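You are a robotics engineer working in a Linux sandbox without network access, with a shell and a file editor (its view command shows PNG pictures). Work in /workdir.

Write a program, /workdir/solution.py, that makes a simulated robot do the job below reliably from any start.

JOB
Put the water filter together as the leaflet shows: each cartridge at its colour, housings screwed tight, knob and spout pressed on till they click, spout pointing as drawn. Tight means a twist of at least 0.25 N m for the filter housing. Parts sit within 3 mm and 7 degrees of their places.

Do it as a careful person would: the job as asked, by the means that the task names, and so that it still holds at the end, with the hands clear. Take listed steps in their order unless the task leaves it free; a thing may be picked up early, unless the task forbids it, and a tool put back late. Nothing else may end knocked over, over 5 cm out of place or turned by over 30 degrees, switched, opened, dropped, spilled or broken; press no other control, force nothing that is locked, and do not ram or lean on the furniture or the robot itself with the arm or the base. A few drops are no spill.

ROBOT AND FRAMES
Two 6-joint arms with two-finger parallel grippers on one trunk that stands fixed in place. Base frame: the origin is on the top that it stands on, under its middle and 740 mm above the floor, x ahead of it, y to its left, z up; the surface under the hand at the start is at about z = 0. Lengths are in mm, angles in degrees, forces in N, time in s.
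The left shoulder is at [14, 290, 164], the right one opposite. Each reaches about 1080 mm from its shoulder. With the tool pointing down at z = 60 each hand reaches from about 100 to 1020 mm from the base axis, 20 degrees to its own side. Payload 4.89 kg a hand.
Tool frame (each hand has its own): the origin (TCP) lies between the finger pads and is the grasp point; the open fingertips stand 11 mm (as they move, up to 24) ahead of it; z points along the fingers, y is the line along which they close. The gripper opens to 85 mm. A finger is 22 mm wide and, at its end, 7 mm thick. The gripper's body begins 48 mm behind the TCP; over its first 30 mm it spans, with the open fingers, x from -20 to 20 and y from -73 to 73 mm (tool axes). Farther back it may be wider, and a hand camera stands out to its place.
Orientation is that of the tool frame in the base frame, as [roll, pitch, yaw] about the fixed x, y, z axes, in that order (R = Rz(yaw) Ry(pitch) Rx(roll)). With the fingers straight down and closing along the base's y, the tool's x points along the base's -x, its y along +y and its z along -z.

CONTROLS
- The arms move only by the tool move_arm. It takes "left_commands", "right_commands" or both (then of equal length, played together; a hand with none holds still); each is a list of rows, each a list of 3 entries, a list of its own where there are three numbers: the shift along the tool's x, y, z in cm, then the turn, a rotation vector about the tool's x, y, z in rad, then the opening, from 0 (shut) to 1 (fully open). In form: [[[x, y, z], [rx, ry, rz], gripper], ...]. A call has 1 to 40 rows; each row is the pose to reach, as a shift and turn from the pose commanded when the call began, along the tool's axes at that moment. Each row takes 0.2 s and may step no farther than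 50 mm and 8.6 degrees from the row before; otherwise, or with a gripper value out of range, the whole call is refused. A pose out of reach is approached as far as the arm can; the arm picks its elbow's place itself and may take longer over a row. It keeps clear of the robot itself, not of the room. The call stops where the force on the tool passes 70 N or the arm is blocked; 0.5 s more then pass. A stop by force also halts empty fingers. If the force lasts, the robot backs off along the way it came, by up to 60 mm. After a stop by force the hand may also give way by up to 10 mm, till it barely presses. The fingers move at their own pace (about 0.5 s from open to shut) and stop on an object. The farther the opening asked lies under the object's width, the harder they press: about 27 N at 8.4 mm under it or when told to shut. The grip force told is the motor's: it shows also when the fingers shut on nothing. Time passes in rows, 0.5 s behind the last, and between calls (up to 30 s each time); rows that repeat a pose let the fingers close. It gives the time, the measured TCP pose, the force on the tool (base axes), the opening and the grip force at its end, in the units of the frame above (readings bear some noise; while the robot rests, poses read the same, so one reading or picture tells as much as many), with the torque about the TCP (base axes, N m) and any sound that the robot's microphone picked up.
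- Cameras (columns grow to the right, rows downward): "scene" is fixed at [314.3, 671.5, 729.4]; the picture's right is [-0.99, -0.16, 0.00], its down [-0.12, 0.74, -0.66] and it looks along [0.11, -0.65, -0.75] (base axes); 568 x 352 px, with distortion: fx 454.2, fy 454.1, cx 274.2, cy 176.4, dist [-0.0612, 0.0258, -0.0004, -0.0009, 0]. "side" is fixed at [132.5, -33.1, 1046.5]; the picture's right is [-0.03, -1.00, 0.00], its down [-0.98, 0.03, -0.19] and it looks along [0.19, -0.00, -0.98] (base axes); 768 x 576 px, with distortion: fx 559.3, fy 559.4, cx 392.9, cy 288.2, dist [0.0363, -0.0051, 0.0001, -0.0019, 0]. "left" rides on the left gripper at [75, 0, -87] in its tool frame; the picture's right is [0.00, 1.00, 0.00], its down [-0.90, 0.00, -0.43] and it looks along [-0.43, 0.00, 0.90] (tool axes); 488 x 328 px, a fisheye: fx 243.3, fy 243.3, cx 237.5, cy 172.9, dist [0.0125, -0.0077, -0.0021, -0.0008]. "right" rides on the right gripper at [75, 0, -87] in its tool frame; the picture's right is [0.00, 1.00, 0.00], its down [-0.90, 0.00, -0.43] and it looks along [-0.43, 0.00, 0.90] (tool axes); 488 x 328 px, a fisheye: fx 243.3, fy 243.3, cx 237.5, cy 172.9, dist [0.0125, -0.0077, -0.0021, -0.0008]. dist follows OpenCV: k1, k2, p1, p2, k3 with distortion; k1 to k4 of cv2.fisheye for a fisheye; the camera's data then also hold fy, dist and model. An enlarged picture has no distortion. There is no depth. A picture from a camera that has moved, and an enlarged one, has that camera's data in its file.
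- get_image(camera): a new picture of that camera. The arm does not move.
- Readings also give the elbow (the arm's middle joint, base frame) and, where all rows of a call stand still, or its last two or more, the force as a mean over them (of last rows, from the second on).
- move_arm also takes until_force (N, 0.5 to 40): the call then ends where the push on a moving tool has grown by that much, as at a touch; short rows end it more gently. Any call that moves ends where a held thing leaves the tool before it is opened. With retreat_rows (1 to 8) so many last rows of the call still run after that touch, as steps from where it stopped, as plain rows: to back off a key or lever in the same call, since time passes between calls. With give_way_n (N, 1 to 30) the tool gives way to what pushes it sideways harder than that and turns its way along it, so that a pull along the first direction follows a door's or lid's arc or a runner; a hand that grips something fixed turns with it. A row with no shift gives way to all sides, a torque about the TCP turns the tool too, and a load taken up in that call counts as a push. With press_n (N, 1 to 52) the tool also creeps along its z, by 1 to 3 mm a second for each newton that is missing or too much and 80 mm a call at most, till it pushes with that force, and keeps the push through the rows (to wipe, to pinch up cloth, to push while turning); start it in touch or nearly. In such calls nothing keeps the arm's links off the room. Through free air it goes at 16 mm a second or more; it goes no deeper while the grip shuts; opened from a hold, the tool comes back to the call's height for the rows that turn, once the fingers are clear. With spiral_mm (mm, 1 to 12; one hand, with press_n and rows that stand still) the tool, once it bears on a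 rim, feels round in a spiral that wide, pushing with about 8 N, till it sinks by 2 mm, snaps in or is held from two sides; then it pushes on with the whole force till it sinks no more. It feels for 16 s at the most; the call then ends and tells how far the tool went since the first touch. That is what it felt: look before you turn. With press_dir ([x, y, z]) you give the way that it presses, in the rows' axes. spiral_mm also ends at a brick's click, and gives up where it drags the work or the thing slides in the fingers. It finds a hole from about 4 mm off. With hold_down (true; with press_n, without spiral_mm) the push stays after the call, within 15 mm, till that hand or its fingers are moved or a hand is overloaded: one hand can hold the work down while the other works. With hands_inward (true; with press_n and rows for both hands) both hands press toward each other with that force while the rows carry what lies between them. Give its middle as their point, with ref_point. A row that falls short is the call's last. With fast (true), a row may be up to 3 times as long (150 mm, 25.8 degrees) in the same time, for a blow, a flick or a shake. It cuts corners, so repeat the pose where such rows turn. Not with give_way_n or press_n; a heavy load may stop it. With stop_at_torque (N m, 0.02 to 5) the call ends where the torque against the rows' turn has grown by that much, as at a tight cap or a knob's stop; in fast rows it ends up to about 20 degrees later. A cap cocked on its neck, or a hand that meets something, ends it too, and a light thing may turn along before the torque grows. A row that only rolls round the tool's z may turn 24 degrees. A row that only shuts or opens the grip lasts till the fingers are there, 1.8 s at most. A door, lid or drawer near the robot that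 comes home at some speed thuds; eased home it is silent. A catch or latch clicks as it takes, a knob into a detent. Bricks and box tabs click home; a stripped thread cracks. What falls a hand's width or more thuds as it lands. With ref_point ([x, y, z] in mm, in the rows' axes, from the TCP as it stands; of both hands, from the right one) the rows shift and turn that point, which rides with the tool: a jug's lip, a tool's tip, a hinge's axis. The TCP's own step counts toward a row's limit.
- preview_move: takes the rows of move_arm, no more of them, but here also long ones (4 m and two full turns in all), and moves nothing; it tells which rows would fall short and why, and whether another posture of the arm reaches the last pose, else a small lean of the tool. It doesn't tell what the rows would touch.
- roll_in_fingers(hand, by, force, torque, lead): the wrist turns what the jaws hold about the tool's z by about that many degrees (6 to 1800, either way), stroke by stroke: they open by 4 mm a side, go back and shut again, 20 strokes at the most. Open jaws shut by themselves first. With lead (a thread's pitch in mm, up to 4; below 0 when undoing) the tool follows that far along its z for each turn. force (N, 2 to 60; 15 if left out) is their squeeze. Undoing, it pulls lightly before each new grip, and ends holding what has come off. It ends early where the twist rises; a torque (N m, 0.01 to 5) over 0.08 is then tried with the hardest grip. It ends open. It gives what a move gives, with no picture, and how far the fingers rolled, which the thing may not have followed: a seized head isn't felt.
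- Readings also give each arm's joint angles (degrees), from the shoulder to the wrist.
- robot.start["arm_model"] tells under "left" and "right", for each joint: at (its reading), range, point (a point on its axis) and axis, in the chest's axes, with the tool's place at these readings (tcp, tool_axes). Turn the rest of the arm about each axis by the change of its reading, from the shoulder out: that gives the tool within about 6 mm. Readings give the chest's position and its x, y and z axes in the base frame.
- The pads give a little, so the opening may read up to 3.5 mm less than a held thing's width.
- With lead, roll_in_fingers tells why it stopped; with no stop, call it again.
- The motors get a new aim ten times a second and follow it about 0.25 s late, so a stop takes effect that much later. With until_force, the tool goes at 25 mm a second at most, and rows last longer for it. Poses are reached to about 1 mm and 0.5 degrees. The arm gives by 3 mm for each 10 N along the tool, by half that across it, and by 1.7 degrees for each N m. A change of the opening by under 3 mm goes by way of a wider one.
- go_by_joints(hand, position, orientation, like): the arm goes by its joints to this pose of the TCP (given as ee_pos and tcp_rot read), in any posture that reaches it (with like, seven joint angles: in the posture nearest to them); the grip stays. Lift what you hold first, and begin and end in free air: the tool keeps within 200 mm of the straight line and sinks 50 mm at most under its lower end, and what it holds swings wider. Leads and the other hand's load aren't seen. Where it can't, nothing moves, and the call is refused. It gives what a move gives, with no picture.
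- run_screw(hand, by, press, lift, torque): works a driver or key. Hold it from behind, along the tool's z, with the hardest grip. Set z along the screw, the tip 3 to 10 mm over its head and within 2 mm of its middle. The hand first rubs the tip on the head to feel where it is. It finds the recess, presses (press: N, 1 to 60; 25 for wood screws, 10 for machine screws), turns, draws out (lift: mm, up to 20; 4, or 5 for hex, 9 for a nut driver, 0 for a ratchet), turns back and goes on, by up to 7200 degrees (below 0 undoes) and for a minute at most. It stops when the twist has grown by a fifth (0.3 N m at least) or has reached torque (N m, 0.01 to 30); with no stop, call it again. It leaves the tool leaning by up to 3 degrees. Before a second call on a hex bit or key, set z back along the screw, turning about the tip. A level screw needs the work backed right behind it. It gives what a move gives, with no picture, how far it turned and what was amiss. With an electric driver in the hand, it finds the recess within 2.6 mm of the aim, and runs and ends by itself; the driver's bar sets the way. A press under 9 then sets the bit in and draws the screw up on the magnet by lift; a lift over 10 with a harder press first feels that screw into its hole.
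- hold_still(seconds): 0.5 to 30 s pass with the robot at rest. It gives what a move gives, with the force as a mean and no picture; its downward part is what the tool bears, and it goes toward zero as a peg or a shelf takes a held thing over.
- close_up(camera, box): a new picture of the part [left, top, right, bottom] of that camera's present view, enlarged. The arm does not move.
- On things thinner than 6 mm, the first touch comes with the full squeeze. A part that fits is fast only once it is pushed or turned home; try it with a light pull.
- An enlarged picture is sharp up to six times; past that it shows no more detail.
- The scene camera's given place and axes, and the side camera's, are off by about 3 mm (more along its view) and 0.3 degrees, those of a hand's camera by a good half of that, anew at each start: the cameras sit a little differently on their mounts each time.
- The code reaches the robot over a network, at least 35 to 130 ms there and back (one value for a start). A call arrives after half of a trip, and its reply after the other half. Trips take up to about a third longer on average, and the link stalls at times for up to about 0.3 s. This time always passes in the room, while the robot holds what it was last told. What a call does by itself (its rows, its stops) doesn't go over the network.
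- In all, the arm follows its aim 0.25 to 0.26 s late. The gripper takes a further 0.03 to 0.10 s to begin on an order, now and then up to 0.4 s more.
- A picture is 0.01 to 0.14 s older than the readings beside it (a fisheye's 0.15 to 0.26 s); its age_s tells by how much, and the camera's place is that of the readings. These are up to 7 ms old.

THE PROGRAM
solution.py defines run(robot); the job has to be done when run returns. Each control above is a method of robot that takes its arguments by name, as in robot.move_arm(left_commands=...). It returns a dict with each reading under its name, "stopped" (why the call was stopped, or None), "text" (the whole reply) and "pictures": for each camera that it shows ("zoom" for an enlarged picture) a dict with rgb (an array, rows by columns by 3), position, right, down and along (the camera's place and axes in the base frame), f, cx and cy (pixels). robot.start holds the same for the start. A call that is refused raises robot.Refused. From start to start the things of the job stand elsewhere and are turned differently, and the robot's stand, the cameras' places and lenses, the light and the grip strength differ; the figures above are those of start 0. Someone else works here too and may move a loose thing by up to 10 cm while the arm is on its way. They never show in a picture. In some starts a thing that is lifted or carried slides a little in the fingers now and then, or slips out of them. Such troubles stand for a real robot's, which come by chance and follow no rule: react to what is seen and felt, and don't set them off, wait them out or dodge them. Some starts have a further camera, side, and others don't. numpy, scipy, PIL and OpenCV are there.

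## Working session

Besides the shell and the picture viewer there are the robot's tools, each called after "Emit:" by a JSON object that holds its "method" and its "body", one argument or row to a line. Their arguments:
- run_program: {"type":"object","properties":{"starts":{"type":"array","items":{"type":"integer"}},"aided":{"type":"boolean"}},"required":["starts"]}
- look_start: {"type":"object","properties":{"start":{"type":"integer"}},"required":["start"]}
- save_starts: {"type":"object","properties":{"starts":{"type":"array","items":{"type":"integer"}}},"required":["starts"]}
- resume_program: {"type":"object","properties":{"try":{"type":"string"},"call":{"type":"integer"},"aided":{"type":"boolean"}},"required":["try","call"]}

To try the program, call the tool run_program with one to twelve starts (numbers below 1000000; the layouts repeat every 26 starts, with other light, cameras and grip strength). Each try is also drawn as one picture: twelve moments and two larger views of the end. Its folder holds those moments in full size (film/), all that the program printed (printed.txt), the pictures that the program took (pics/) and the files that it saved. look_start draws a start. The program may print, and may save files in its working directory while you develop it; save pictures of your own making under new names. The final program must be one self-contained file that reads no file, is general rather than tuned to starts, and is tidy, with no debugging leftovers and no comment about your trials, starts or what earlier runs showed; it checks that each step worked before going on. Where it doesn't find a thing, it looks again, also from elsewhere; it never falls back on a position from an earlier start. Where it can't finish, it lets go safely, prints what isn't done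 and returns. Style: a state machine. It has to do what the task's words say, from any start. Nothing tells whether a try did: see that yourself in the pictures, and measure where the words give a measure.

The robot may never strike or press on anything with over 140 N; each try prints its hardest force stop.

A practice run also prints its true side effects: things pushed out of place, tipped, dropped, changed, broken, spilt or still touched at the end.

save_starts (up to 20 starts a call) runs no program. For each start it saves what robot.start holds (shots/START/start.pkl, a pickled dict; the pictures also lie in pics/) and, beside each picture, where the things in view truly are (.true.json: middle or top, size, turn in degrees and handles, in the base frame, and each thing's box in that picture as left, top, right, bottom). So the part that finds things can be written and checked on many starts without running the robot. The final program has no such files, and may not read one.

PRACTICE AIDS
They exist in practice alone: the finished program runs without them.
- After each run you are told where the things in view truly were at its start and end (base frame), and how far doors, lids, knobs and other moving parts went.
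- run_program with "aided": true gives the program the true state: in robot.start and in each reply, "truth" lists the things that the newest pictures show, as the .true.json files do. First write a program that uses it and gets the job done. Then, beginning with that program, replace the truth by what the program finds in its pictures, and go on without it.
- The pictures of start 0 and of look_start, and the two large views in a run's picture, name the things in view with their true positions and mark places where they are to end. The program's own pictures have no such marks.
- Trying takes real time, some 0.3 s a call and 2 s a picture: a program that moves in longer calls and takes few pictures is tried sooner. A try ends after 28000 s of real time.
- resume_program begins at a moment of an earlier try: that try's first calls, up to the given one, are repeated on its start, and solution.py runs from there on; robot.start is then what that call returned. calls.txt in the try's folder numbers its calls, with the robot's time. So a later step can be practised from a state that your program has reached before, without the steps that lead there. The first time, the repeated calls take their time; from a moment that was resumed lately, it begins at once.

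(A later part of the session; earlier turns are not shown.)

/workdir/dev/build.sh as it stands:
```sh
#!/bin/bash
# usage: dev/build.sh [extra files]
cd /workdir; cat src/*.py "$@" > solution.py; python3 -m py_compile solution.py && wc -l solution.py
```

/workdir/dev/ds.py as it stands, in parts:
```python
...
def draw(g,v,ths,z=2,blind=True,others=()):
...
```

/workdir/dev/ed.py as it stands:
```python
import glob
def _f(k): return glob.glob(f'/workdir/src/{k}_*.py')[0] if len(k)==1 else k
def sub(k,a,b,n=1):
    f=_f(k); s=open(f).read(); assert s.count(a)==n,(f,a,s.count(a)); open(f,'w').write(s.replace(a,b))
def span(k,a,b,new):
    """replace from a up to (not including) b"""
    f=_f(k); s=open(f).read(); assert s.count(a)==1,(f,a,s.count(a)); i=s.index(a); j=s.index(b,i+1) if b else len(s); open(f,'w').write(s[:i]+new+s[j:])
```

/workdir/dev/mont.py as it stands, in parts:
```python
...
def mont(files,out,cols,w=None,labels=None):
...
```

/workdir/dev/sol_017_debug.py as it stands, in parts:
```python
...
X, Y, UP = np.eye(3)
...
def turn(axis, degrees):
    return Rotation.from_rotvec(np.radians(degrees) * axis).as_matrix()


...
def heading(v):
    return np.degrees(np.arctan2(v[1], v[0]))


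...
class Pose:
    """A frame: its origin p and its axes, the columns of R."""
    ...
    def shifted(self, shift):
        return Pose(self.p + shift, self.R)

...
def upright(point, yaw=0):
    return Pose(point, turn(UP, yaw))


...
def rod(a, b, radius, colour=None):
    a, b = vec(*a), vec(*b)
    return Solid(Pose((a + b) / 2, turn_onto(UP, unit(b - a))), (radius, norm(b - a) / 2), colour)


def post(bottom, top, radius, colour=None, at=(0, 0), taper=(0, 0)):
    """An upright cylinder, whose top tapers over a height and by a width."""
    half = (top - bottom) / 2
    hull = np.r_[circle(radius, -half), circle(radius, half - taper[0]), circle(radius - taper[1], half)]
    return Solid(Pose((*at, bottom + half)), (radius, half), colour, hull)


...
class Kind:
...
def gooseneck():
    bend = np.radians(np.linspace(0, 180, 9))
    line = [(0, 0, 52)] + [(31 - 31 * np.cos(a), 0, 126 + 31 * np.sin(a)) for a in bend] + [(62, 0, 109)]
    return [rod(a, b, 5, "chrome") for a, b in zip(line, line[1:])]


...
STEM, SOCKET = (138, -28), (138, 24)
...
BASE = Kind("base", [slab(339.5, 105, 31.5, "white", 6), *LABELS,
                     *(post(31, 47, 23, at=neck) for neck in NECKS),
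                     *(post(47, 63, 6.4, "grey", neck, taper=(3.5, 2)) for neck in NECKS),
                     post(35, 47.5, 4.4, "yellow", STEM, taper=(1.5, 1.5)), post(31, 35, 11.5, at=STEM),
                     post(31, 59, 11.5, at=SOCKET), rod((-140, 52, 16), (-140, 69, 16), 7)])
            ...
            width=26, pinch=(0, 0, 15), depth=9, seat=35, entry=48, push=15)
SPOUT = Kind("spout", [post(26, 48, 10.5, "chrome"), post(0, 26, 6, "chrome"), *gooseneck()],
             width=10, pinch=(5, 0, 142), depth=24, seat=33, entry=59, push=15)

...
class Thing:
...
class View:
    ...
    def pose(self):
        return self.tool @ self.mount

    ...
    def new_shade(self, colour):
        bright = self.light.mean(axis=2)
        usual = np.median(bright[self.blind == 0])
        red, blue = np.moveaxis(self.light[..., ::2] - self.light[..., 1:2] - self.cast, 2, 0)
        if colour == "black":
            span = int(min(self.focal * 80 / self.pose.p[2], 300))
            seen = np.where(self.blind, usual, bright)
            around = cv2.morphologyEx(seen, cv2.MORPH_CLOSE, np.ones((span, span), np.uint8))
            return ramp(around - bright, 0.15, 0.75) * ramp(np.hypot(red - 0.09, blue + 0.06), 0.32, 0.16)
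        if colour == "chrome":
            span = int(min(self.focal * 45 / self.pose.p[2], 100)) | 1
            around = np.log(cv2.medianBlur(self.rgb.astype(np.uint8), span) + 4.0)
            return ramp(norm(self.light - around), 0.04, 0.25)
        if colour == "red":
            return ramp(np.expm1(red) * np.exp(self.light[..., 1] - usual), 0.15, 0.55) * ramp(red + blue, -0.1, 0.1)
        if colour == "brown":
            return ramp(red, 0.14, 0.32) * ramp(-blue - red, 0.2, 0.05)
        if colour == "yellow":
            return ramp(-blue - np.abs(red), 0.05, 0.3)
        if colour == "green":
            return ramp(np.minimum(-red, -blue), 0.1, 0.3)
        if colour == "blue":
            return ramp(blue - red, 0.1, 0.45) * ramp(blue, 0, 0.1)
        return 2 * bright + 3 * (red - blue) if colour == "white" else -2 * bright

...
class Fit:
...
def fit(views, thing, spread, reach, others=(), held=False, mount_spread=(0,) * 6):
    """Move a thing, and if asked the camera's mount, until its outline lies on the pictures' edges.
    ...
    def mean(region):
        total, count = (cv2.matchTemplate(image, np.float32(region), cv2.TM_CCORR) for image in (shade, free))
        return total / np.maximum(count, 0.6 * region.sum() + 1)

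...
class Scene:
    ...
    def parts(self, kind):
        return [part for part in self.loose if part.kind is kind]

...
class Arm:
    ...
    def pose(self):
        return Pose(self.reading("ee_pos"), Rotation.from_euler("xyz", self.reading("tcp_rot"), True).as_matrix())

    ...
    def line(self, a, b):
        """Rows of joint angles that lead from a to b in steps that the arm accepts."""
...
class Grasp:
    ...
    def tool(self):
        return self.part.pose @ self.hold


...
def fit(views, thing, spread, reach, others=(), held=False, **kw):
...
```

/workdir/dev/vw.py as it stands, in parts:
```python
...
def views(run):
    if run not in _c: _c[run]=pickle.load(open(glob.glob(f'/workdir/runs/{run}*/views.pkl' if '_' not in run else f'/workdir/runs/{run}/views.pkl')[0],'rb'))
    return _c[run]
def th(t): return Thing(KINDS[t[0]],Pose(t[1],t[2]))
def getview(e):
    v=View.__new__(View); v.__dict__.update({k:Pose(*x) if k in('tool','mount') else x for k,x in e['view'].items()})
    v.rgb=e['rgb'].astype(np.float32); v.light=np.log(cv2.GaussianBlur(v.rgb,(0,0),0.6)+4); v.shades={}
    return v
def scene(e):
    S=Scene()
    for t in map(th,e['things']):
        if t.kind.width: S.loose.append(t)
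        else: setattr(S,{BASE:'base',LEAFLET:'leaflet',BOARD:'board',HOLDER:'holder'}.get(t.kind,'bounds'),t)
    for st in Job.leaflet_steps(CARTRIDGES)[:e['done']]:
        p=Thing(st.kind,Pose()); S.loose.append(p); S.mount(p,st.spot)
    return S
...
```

View /tmp/m.png

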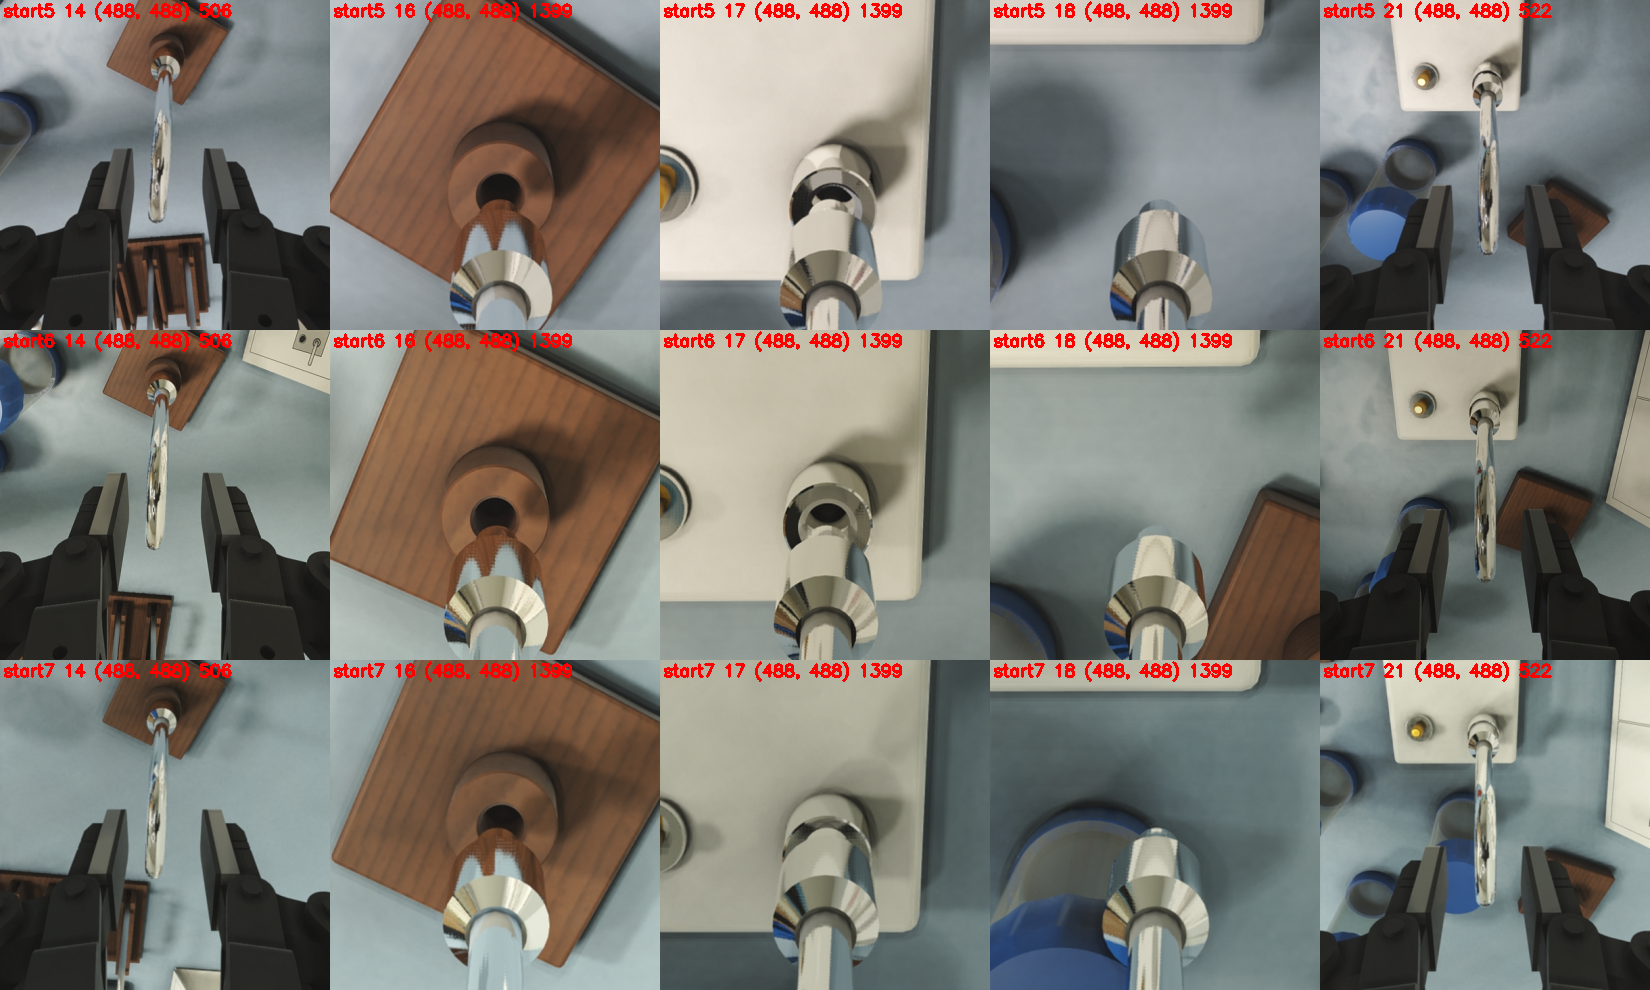

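```bash
cd /workdir/dev && python3 - <<'EOF'
from ed import *
sub('d','''        if colour == "chrome":
            fall = contrast / 70''','''        if colour in ("chrome", "crease"):
            fall = contrast / 70''')
sub('c','''post(0, 26, 6, "chrome"), *gooseneck()],
             width=10,''','''post(0, 26, 5.5, "chrome"), post(47.9, 48.1, 10.5, "crease"),
                       *gooseneck()],
             width=10,''')
EOF
cd ..; dev/build.sh; cat > dev/sp.py <<'EOF'
from vw import *
np.set_printoptions(precision=1,suppress=True,linewidth=200)
ims=[];lab=[]
for run in sys.argv[1:]:
    for i,e in enumerate(views(run)):
        if e['state']!='x' or e['view']['is_fisheye']: continue
        v=getview(e); S=scene(e); S.base=Thing(BASE,S.base.pose); t=next((t for t in e['truth'] if t['name']=='filter spout'),None)
        if e['load']:
            L=th(e['load']); fs=[fit([v],Thing(SPOUT,Pose(-sl*v.tool.R[2],turn(Y,sw))@L.pose),(3,1,3,0.5,2,0),4,held=True) for sl,sw in product((0,6,12),(0,-2,2,-4,4))]
            f=max(fs,key=lambda f:f.evidence); P=v.tool@f.pose
        elif i==14:
            H=fit([v],S.holder,(3,3,0,0,0,3),6); g=S.parts(SPOUT)[0].pose
            fs=[fit([v],Thing(SPOUT,upright(H.pose.p+20*UP,heading(g.R[:,0])+d)),(1,1,0,.5,.5,2),3) for d in range(-9,10,3)]
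            f=max(fs,key=lambda f:f.evidence); P=f.pose; print('holder',H.pose.p,'spout',P.p)
        else:
            fs=[fit([v],Thing(SPOUT,S.base.pose@Pose((*SOCKET,33+d))),(1,1,3,.5,.5,2),3) for d in (0,5,10)]
            f=max(fs,key=lambda f:f.evidence); P=f.pose
        print(run[4:],i,'sup %.2f'%f.support,np.array([x.evidence for x in fs]).round(),'err',(P((28.3,0,81))-t['centre'])@P.R if t else '','yaw %.1f'%heading(P.R[:,0]),t and t['turn_deg'] if t and 'turn_deg' in t else '','tilt %.1f'%P.tilt,t and t['tilt'],'z %.1f'%P.p[2])
        im=draw(G,v,[Thing(SPOUT,P)],z=1,blind=False); ims.append(im if e['load'] else cv2.resize(im[:360,64:424],(488,488))); lab.append(f"{run[4:]} {i}")
print(t)
mont(ims[:10],'/tmp/m.png',5,380,lab)
EOF
export OMP_NUM_THREADS=1; python3 dev/sp.py 018_start5 018_start7 018_start6
```

```text
1573 solution.py
holder [ 457.3 -229.4    0. ] spout [ 457.2 -231.4   20. ]
start5 14 sup 0.46 [27. 30. 28. 29. 26. 26. 19.] err [ 0.8 -1.   0.1] yaw -102.7  tilt 0.3 1 z 20.0
start5 16 sup 0.62 [82. 70. 31. 20. 43. 64. 73. 26. 69. 48. 45. 62. 30. 54. 22.] err [1.4 0.3 3.2] yaw -92.3  tilt 2.3 2 z 71.4
start5 17 sup 0.63 [79. 70. 36. 21. 48. 55. 69. 48. 70. 55. 45. 55. 56. 66. 44.] err [1.9 0.8 2. ] yaw -90.2  tilt 2.4 1 z 79.2
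start5 18 sup 0.65 [75. 75. 66. 17. 36. 63. 69. 48. 65. 40. 48. 65. 43. 53. 44.] err [1.  0.5 2.9] yaw -90.2  tilt 0.3 1 z 77.8
start5 21 sup 0.55 [39. 39. 39.] err [0.5 1.6 3.1] yaw -89.3  tilt 0.3 0 z 36.2
holder [ 520.6 -147.5    0. ] spout [ 521.4 -148.3   20. ]
start7 14 sup 0.48 [23. 29. 31. 27. 30. 25. 24.] err [ 1.4 -0.   0.1] yaw -87.8  tilt 0.3 1 z 20.0
start7 16 sup 0.70 [ 89.  22. 102.  11.  62.  88.  21. 102.   7.  42.  49.  90.  64.  29.  52.] err [1.5 0.5 2.8] yaw -84.9  tilt 2.8 2 z 70.9
start7 17 sup 0.64 [103.  23. 102.  10.  98. 100.  22. 100.   3.  69.  98.  36.  80.   4.  70.] err [2.2 0.2 2.2] yaw -90.2  tilt 2.7 2 z 79.5
start7 18 sup 0.71 [92. 28. 90. 11. 91. 93. 20. 91. 13. 44. 94. 39. 63. 33. 39.] err [ 1.7 -0.   1.3] yaw -90.2  tilt 1.5 2 z 77.0
start7 21 sup 0.68 [54. 57. 50.] err [ 1.  -0.1  2.2] yaw -91.5  tilt 0.2 0 z 35.3
holder [ 384.4 -182.7    0. ] spout [ 384.7 -183.6   20. ]
start6 14 sup 0.42 [22. 28. 25. 25. 25. 30. 27.] err [2.2 4.3 0. ] yaw -78.6  tilt 0.2 1 z 20.0
start6 16 sup 0.59 [54. 73. 29. 70. 56. 51. 62. 63. 69. 31. 59. 51. 44. 47. 22.] err [-0.9  0.4  3.9] yaw -86.3  tilt 2.9 2 z 71.5
start6 17 sup 0.59 [59. 69. 51. 60. 38. 50. 61. 52. 66. 34. 49. 66. 58. 67. 47.] err [1.8 0.1 2.6] yaw -90.4  tilt 1.9 2 z 78.5
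start6 18 sup 0.72 [53. 91. 20. 85. 28. 59. 42. 37. 88. 12. 51. 63. 40. 93. 14.] err [1.1 0.3 1. ] yaw -90.4  tilt 0.5 2 z 74.8
start6 21 sup 0.76 [65. 59. 54.] err [ 1.7  0.1 -0.7] yaw -89.6  tilt 0.2 0 z 32.4
{'name': 'filter spout', 'centre': [329.0, -86.0, 114.0], 'size': [76.0, 21.0, 162.0], 'yaw': -90.0, 'tilt': 0, 'foot_top_z': [33.0, 195.0]}
```

View /tmp/m.png

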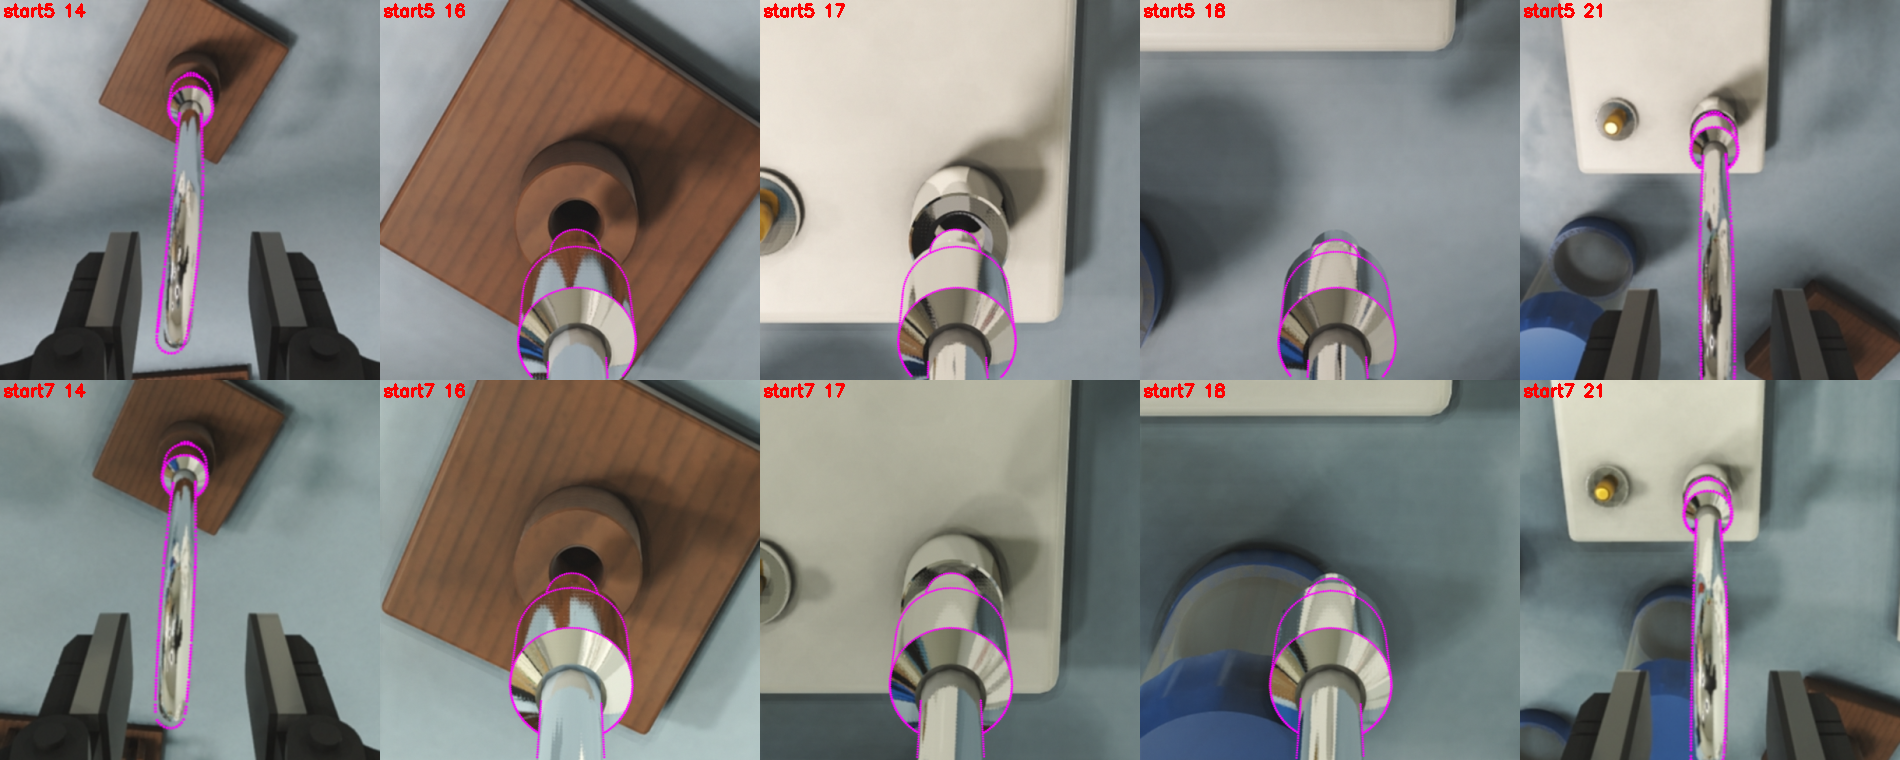

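```bash
cd /workdir && cat > dev/sp2.py <<'EOF'
from vw import *
np.set_printoptions(precision=1,suppress=True,linewidth=200)
O=[]
for run in ('018_start5','018_start6','018_start7'):
    for i,e in enumerate(views(run)):
        if e['state']!='x' or e['view']['is_fisheye']: continue
        t=next(t for t in e['truth'] if t['name']=='filter spout'); O.append((getview(e),t,e))
def mk(rr,rz,tr,pr,R,cz,cb):
    bend=np.radians(np.linspace(0,180,9)); line=[(0,0,rz+4)]+[(R-R*np.cos(a),0,cz+R*np.sin(a)) for a in bend]+[(2*R,0,109)]
    return Kind('s',[post(cb,rz,rr,'chrome'),post(0,cb,pr,'chrome'),post(rz-.1,rz+.1,rr,'crease')]+[rod(a,b,tr,'chrome') for a,b in zip(line,line[1:])],pinch=(5,0,142))
def ev(p):
    K=mk(*p); E=[];D=[]
    for v,t,e in O:
        P=upright((0,0,0),t['yaw']); 
        if e['load']: P=Pose(R=(v.tool@th(e['load']).pose).R)
        P=P.shifted(t['centre']-P((27.5,0,81))); 
        f=max((fit([v],Thing(K,Pose(P.p,P.R)@Pose((0,0,81))@Pose(R=turn(Y,s))@Pose((0,0,-81))),(2,2,2,1,1,2),2) for s in ((-2,0,2) if e['load'] else (0,))),key=lambda f:f.evidence); E.append(f.evidence); D.append((f.pose((27.5,0,81))-t['centre'])@P.R)
    h=np.array([bool(e['load']) for _,_,e in O]); E=np.array(E); D=np.array(D)
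    print(p,'held %.0f'%E[h].mean(),D[h].mean(0),D[h].std(0),'free %.0f'%E[~h].mean(),D[~h].mean(0),D[~h].std(0),flush=True)
for p in eval(sys.argv[1]): ev(p)
EOF
export OMP_NUM_THREADS=1; python3 dev/sp2.py "[(10.5,48,5,5.5,31,126,26),(10.5,48,4.7,5.5,31,126,26),(10.5,48,4.4,5.5,31,126,26),(10.5,49,4.7,5.5,31,126,26),(10.5,50,4.7,5.5,31,126,26),(10.5,47,4.7,5.5,31,126,26),(10.5,48,4.7,5.9,31,126,26),(10.5,48,4.7,5.5,30,127,26),(10.5,48,4.7,5.5,30,125,26),(10.6,48,4.7,5.5,30,127,26)]"
```

```text
(10.5, 48, 5, 5.5, 31, 126, 26) held 87 [1.  0.2 2.1] [0.5 0.3 0.4] free 45 [ 0.9  0.2 -0.5] [0.3 0.4 0.5]
(10.5, 48, 4.7, 5.5, 31, 126, 26) held 89 [0.8 0.2 2.3] [0.5 0.2 0.3] free 55 [ 0.5  0.5 -0.1] [0.4 0.3 1.4]
(10.5, 48, 4.4, 5.5, 31, 126, 26) held 84 [0.6 0.3 2.4] [0.8 0.2 0.6] free 52 [0.4 0.5 0.4] [0.4 0.3 0.9]
(10.5, 49, 4.7, 5.5, 31, 126, 26) held 93 [0.8 0.2 1.4] [0.5 0.3 0.4] free 57 [ 0.4  0.5 -0.3] [0.3 0.3 1.3]
(10.5, 50, 4.7, 5.5, 31, 126, 26) held 98 [0.8 0.2 0.6] [0.4 0.2 0.4] free 57 [ 0.3  0.4 -0.5] [0.3 0.3 1.3]
(10.5, 47, 4.7, 5.5, 31, 126, 26) held 87 [0.4 0.2 3.2] [0.9 0.3 0.3] free 54 [ 0.7  0.5 -0.1] [0.4 0.3 1.5]
(10.5, 48, 4.7, 5.9, 31, 126, 26) held 90 [0.7 0.2 2.3] [0.5 0.3 0.3] free 54 [ 0.6  0.5 -0.1] [0.4 0.2 1.5]
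(10.5, 48, 4.7, 5.5, 30, 127, 26) held 89 [0.8 0.2 2.2] [0.5 0.2 0.5] free 57 [ 0.6  0.4 -0. ] [0.4 0.3 1.1]
(10.5, 48, 4.7, 5.5, 30, 125, 26) held 88 [0.8 0.2 2.3] [0.5 0.2 0.3] free 57 [ 0.5  0.4 -0. ] [0.3 0.3 0.6]
(10.6, 48, 4.7, 5.5, 30, 127, 26) held 90 [1.  0.2 0.8] [0.6 0.2 0.7] free 58 [ 0.7  0.4 -0.6] [0.3 0.3 1.1]
```

```bash
cd /workdir && export OMP_NUM_THREADS=1; python3 dev/sp2.py "[(10.5,50,4.7,5.8,30.3,126,26),(10.5,51,4.7,5.8,30.3,126,26),(10.5,50,4.7,5.8,30.3,126,27),(10.5,50,4.7,5.8,30.3,126,25),(10.5,50,4.6,5.8,30.3,126,26),(10.5,50,4.8,6,30.3,126,26)]"; python3 dev/shape.py 017_start1,017_start2,017_start4 housing 2>&1 | cut -c1-200; grep -h -A3 "^CHECK" runs/017_start*/log.txt | grep "fit v.* \(housing\|cartridge\|seal\|knob\)" | awk '{k=$3; if ($4=="cartridge") k="cart"; print}' | sed -E 's/.*fit v[0-9]+ (.*) sup ([0-9.]+) at \[.* ([0-9.]+) ?\] moved.*err (.*) tilt.*/\1 \2 z\3 \4/' | sort | paste - - - | cut -c1-170
```

```text
(10.5, 50, 4.7, 5.8, 30.3, 126, 26) held 94 [0.8 0.3 0.5] [0.5 0.2 0.3] free 59 [ 0.2  0.4 -0.9] [0.4 0.3 0.5]
(10.5, 51, 4.7, 5.8, 30.3, 126, 26) held 98 [0.4 0.2 0. ] [0.5 0.2 0.4] free 60 [ 0.   0.4 -1. ] [0.4 0.3 0.6]
(10.5, 50, 4.7, 5.8, 30.3, 126, 27) held 93 [0.8 0.2 0.5] [0.7 0.2 0.5] free 57 [ 0.2  0.4 -0.7] [0.4 0.3 0.9]
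(10.5, 50, 4.7, 5.8, 30.3, 126, 25) held 104 [0.5 0.2 0.8] [0.4 0.2 0.3] free 60 [ 0.2  0.4 -0.9] [0.4 0.3 0.5]
(10.5, 50, 4.6, 5.8, 30.3, 126, 26) held 94 [0.7 0.3 0.6] [0.5 0.2 0.5] free 58 [ 0.1  0.4 -0.7] [0.4 0.3 0.7]
(10.5, 50, 4.8, 6, 30.3, 126, 26) held 92 [0.4 0.2 0.7] [0.7 0.2 0.5] free 56 [ 0.4  0.4 -1.2] [0.3 0.3 0.8]
housing 20 [27.8  89.83 27.14  6.64  4.04] rms 0.49 [0.68 0.61 0.58 0.49 0.72 0.45 0.72 0.63 0.75 0.66 0.73 0.57 0.72 0.76 0.48 0.77 0.76 0.58 0.71 0.6 ]
black cartridge 0.95 z45.9 [ 0.7 -0.3 -1.1]	black cartridge 0.95 z46.3 [ 0.5  0.1 -0.7]	black cartridge 0.95 z47.3 [-0.4 -0.2  0.3]
green cartridge 0.95 z47.5 [-0.6  0.   0.5]	green cartridge 0.95 z47.8 [-0.7  0.7  0.8]	green cartridge 0.95 z48.4 [-0.9 -0.7  1.4]
housing 0.48 z36.9 [ 0.4 -0.   1.4]	housing 0.48 z37.3 [0.9 0.7 1.8]	housing 0.49 z37.4 [-0.2 -0.7  1.9]
housing 0.56 z38.1 [-0.4 -0.6  1.6]	housing 0.58 z36.6 [0.  0.1 1.1]	housing 0.59 z37.3 [-0.7 -0.5  1.8]
housing 0.60 z37.3 [0.2 0.4 1.8]	housing 0.62 z34.6 [ 1.  -0.1  0.1]	housing 0.64 z34.7 [0.6 0.  0.2]
housing 0.64 z35.6 [ 0.3 -0.6  1.1]	housing 0.64 z37.2 [0.1 0.  2.7]	housing 0.64 z44.6 [ 0.5 -0.6  0.1]
housing 0.65 z36.5 [ 0.3 -0.3  2. ]	housing 0.66 z35.1 [ 0.6 -0.1  0.6]	housing 0.66 z35.6 [0.5 0.1 1.1]
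housing 0.66 z37.5 [ 0.  -0.2  2. ]	housing 0.67 z35.3 [0.4 0.3 0.8]	housing 0.67 z43.9 [ 1.  -0.4 -0.6]
housing 0.68 z36.1 [-0.4 -0.4  1.6]	knob 0.94 z34.3 [-0.2 -0.5 -0.7]	knob 0.94 z35.6 [0.3 0.  0.6]
knob 0.94 z35.8 [ 0.3 -1.1  0.8]	seal 0.94 z30.3 [ 0.2 -0.2 -0.3]	seal 0.94 z30.6 [ 0.1 -0.7 -0. ]
seal 0.94 z32.8 [-0.2  0.3  2.2]	seal 0.94 z33. [-0.3 -0.   2.4]	seal 0.94 z33.2 [-0.1 -0.   2.6]
seal 0.94 z33.5 [-0.1  0.1  2.9]	seal 0.94 z33.5 [-0.5  0.5  2.9]	seal 0.94 z33.6 [-0.3  0.   3. ]
seal 0.94 z33.6 [-1.2 -0.4  3. ]	yellow cartridge 0.90 z46. [ 0.2 -0.6 -1. ]	yellow cartridge 0.93 z46. [ 0.  -0.6 -1. ]
yellow cartridge 0.95 z48.4 [-0.5 -0.2  1.4]		
```

```bash
cd /workdir && for s in 1 2; do awk '/^INSERT \[6/{f=1} /^CHOOSE \[9/{f=0} f' runs/017_start$s/log.txt | grep -E "^(SCREW|INSERT)|'hand'|fit v.* housing sup.*\(4\)|HELD|press_n" | sed -E "s/\{'hand.*lead': 3\}//; s/stopped: the twist at the wrist//" | cut -c1-200 | head -34; done
```

```text
INSERT [6 housing sb0] t=237 real=324 #155
     fit v39 housing sup 0.67 at [405.2 149.6  43.9] moved [-0.2  0.1  4.3] turned 0.2 err [ 1.  -0.4 -0.6] tilt 0.2/0  (4)
SCREW [6 housing sb1] t=255 real=351 #167
   #168 r8 {'press_n': 8} [405.1, 149.9, 152.0] [-180.0, 0.4, -180.0] F [0.2, 2.9, 8.7] Mz 0.0 gap 54.3 
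   #170 r0  [404.6, 149.9, 144.9] [-179.8, 0.5, 79.8] F [-0.6, -0.2, 0.1] Mz 0.01 gap 68.4 fingers rolled: 1000.0 | strokes: 7
     fit v41 housing sup 0.59 at [404.3 149.5  37.3] moved [-0.1 -0.2 -7.3] turned 0.0 err [-0.7 -0.5  1.8] tilt 0.0/0  (4)
SCREW [6 housing sb2] t=328 real=463 #179
   #180 r8 {'press_n': 8} [404.0, 151.2, 144.7] [-179.9, -0.4, 104.9] F [-4.3, -0.8, 7.7] Mz -0.05 gap 53.9 
   #182 r0  [403.6, 149.6, 144.2] [-179.5, 0.6, -110.3] F [-0.1, 0.2, 0.4] Mz 0.05 gap 68.3 fingers rolled: 83.0 | strokes: 3 |  rose to the torque asked for
     fit v43 housing sup 0.68 at [403.6 149.4  36.1] moved [ 0.3  0.3 -3.5] turned 0.1 err [-0.4 -0.4  1.6] tilt 0.1/0  (4)
     fit v45 housing HELD sup 0.52 at [438.7  43.2 153.4] moved [-14.2  -0.3  -7.3] turned 8.9 err [ 17.3 -10.6  -6.6] tilt 24.9/0  (26)
INSERT [7 housing sb0] t=371 real=534 #195
SCREW [7 housing sb0] t=380 real=547 #198
   #199 r8 {'press_n': 8} [404.4, 64.3, 151.6] [180.0, 0.0, 150.1] F [6.4, 1.5, 6.1] Mz 0.03 gap 54.1 
   #201 r0  [403.5, 63.9, 146.5] [-179.9, -0.6, 69.9] F [0.1, 0.4, -0.1] Mz -0.02 gap 68.4 fingers rolled: 980.0 | strokes: 6
     fit v46 housing sup 0.49 at [403.9  64.4  37.4] moved [-0.1 -0.3  2.8] turned 0.1 err [-0.2 -0.7  1.9] tilt 0.1/0  (4)
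SCREW [7 housing sb1] t=453 real=653 #210
   #211 r8 {'press_n': 8} [403.8, 64.3, 144.6] [179.8, 0.3, 105.4] F [1.7, -2.8, 7.6] Mz -0.02 gap 53.5 
   #213 r0  [403.7, 64.8, 144.1] [-180.0, -0.2, -145.2] F [0.2, 0.1, 0.1] Mz 0.0 gap 68.1 fingers rolled: 115.0 | strokes: 3 |  rose to the torque asked for
     fit v48 housing sup 0.64 at [403.3  64.3  35.6] moved [ 0.1  0.1 -9. ] turned 0.1 err [ 0.3 -0.6  1.1] tilt 0.1/0  (4)
     fit v50 housing HELD sup 0.43 at [439.3 -42.  151.3] moved [-13.2   0.3  -6.2] turned 8.0 err [16.7 -9.5 -7.2] tilt 23.8/0  (26)
INSERT [8 housing sb0] t=495 real=729 #226
SCREW [8 housing sb0] t=503 real=740 #229
   #230 r8 {'press_n': 8} [405.0, -21.1, 151.2] [-179.9, 0.3, 150.3] F [1.8, -1.7, 7.5] Mz -0.01 gap 54.1 
   #232 r0  [403.6, -20.7, 143.5] [-179.7, -0.1, 60.4] F [0.1, 0.0, 0.3] Mz 0.0 gap 68.5 fingers rolled: 990.0 | strokes: 7
     fit v51 housing sup 0.48 at [403.7 -20.9  36.9] moved [ 0.1 -0.2  2.3] turned 0.3 err [ 0.4 -0.   1.4] tilt 0.3/0  (4)
SCREW [8 housing sb1] t=576 real=860 #241
   #242 r8 {'press_n': 8} [403.5, -21.0, 143.5] [179.7, -0.2, 90.0] F [-2.3, -1.4, 10.0] Mz 0.05 gap 54.0 
   #244 r0  [403.4, -20.9, 142.4] [-179.9, 0.5, -140.0] F [0.4, 1.1, -0.8] Mz 0.0 gap 68.6 fingers rolled: 85.0 | strokes: 3 |  rose to the torque asked for
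     fit v53 housing sup 0.64 at [403.5 -21.2  34.7] moved [ 0.3  0.2 -4.9] turned 0.2 err [0.6 0.  0.2] tilt 0.2/0  (4)
INSERT [6 housing sb0] t=270 real=388 #156
SCREW [6 housing sb0] t=277 real=401 #159
   #160 l8 {'press_n': 8} [405.4, 250.0, 150.5] [179.8, 0.0, 179.0] F [-1.4, 4.3, 7.7] Mz -0.03 gap 53.7 
   #162 l0  [404.5, 250.0, 142.7] [-179.2, -0.2, 18.8] F [-0.1, -0.3, 0.4] Mz 0.0 gap 68.0 fingers rolled: 1060.0 | strokes: 7
     fit v38 housing sup 0.66 at [403.8 249.7  37.5] moved [-0.4 -0.1 -7.1] turned 0.2 err [ 0.  -0.2  2. ] tilt 0.2/0  (4)
SCREW [6 housing sb1] t=352 real=514 #171
   #172 l8 {'press_n': 8} [404.0, 250.0, 145.1] [180.0, 0.1, 59.9] F [-1.3, -0.5, 5.1] Mz -0.05 gap 53.0 
   #174 l0  [402.5, 250.5, 144.8] [179.9, 0.0, -147.3] F [-0.4, 0.2, 0.2] Mz 0.01 gap 67.6 fingers rolled: 21.0 | strokes: 2 |  rose to the torque asked for
     fit v40 housing sup 0.66 at [401.5 249.4  35.1] moved [0.1 0.  0.5] turned 0.5 err [ 0.6 -0.1  0.6] tilt 0.5/0  (4)
     fit v42 housing HELD sup 0.60 at [431.4 148.4 161.4] moved [-2.6 -0.4 -4.1] turned 4.7 err [11.5 -7.1  4.1] tilt 20.8/0  (26)
INSERT [7 housing sb0] t=396 real=580 #189
     fit v43 housing sup 0.64 at [402.6 164.4  44.6] moved [ 0.3 -0.1 -5. ] turned 0.1 err [ 0.5 -0.6  0.1] tilt 0.1/0  (4)
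SCREW [7 housing sb1] t=414 real=605 #201
   #202 r8 {'press_n': 8} [401.4, 165.4, 152.3] [180.0, -0.2, 135.2] F [-0.5, -1.5, 7.0] Mz 0.01 gap 54.1 
   #204 r0  [402.3, 164.0, 146.1] [-179.8, 0.2, 75.0] F [-0.1, -0.7, -0.1] Mz 0.02 gap 67.9 fingers rolled: 960.0 | strokes: 6
     fit v45 housing sup 0.56 at [401.8 164.3  38.1] moved [-0.1 -0.2 -1.5] turned 0.2 err [-0.4 -0.6  1.6] tilt 0.2/0  (4)
SCREW [7 housing sb2] t=494 real=721 #215
   #216 l8 {'press_n': 8} [399.9, 166.5, 145.0] [179.9, 0.3, 135.5] F [-1.4, 0.5, 5.7] Mz -0.02 gap 53.7 
   #218 l0  [402.0, 165.7, 143.5] [180.0, 0.1, -179.3] F [-0.2, 0.6, 0.1] Mz 0.0 gap 66.9 fingers rolled: 123.0 | strokes: 4 |  rose to the torque asked for
     fit v47 housing sup 0.67 at [401.7 165.1  35.3] moved [ 0.3  0.2 -9.3] turned 0.4 err [0.4 0.3 0.8] tilt 0.4/0  (4)
     fit v49 housing HELD sup 0.70 at [431.4  62.9 161. ] moved [-6.  -0.2 -5.4] turned 6.8 err [12.1 -7.5  5. ] tilt 22.7/0  (26)
INSERT [8 housing sb0] t=536 real=795 #231
SCREW [8 housing sb0] t=544 real=807 #234
   #235 l8 {'press_n': 8} [403.1, 79.1, 151.5] [-179.6, 0.3, 150.1] F [3.8, 2.7, 7.7] Mz 0.03 gap 53.4 
   #237 l0  [401.1, 80.2, 144.1] [-179.9, 0.3, -0.7] F [-0.7, 0.1, -0.2] Mz 0.0 gap 67.5 fingers rolled: 1050.0 | strokes: 7
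     fit v50 housing sup 0.58 at [401.2  79.7  36.6] moved [-0.2  0.1  2. ] turned 0.4 err [0.  0.1 1.1] tilt 0.4/0  (4)
SCREW [8 housing sb1] t=621 real=932 #246
   #247 l8 {'press_n': 8} [400.8, 80.1, 144.8] [-179.9, 0.0, 45.1] F [-4.8, 2.5, 8.1] Mz -0.05 gap 53.1 
   #249 l0  [400.0, 79.8, 144.7] [179.8, 0.1, 68.8] F [-0.3, 0.0, 0.9] Mz 0.04 gap 67.2 fingers rolled: 31.0 | strokes: 2 |  rose to the torque asked for
     fit v52 housing sup 0.65 at [400.3  79.5  36.5] moved [-0.3 -0.  -8.1] turned 0.2 err [ 0.3 -0.3  2. ] tilt 0.2/0  (4)
```

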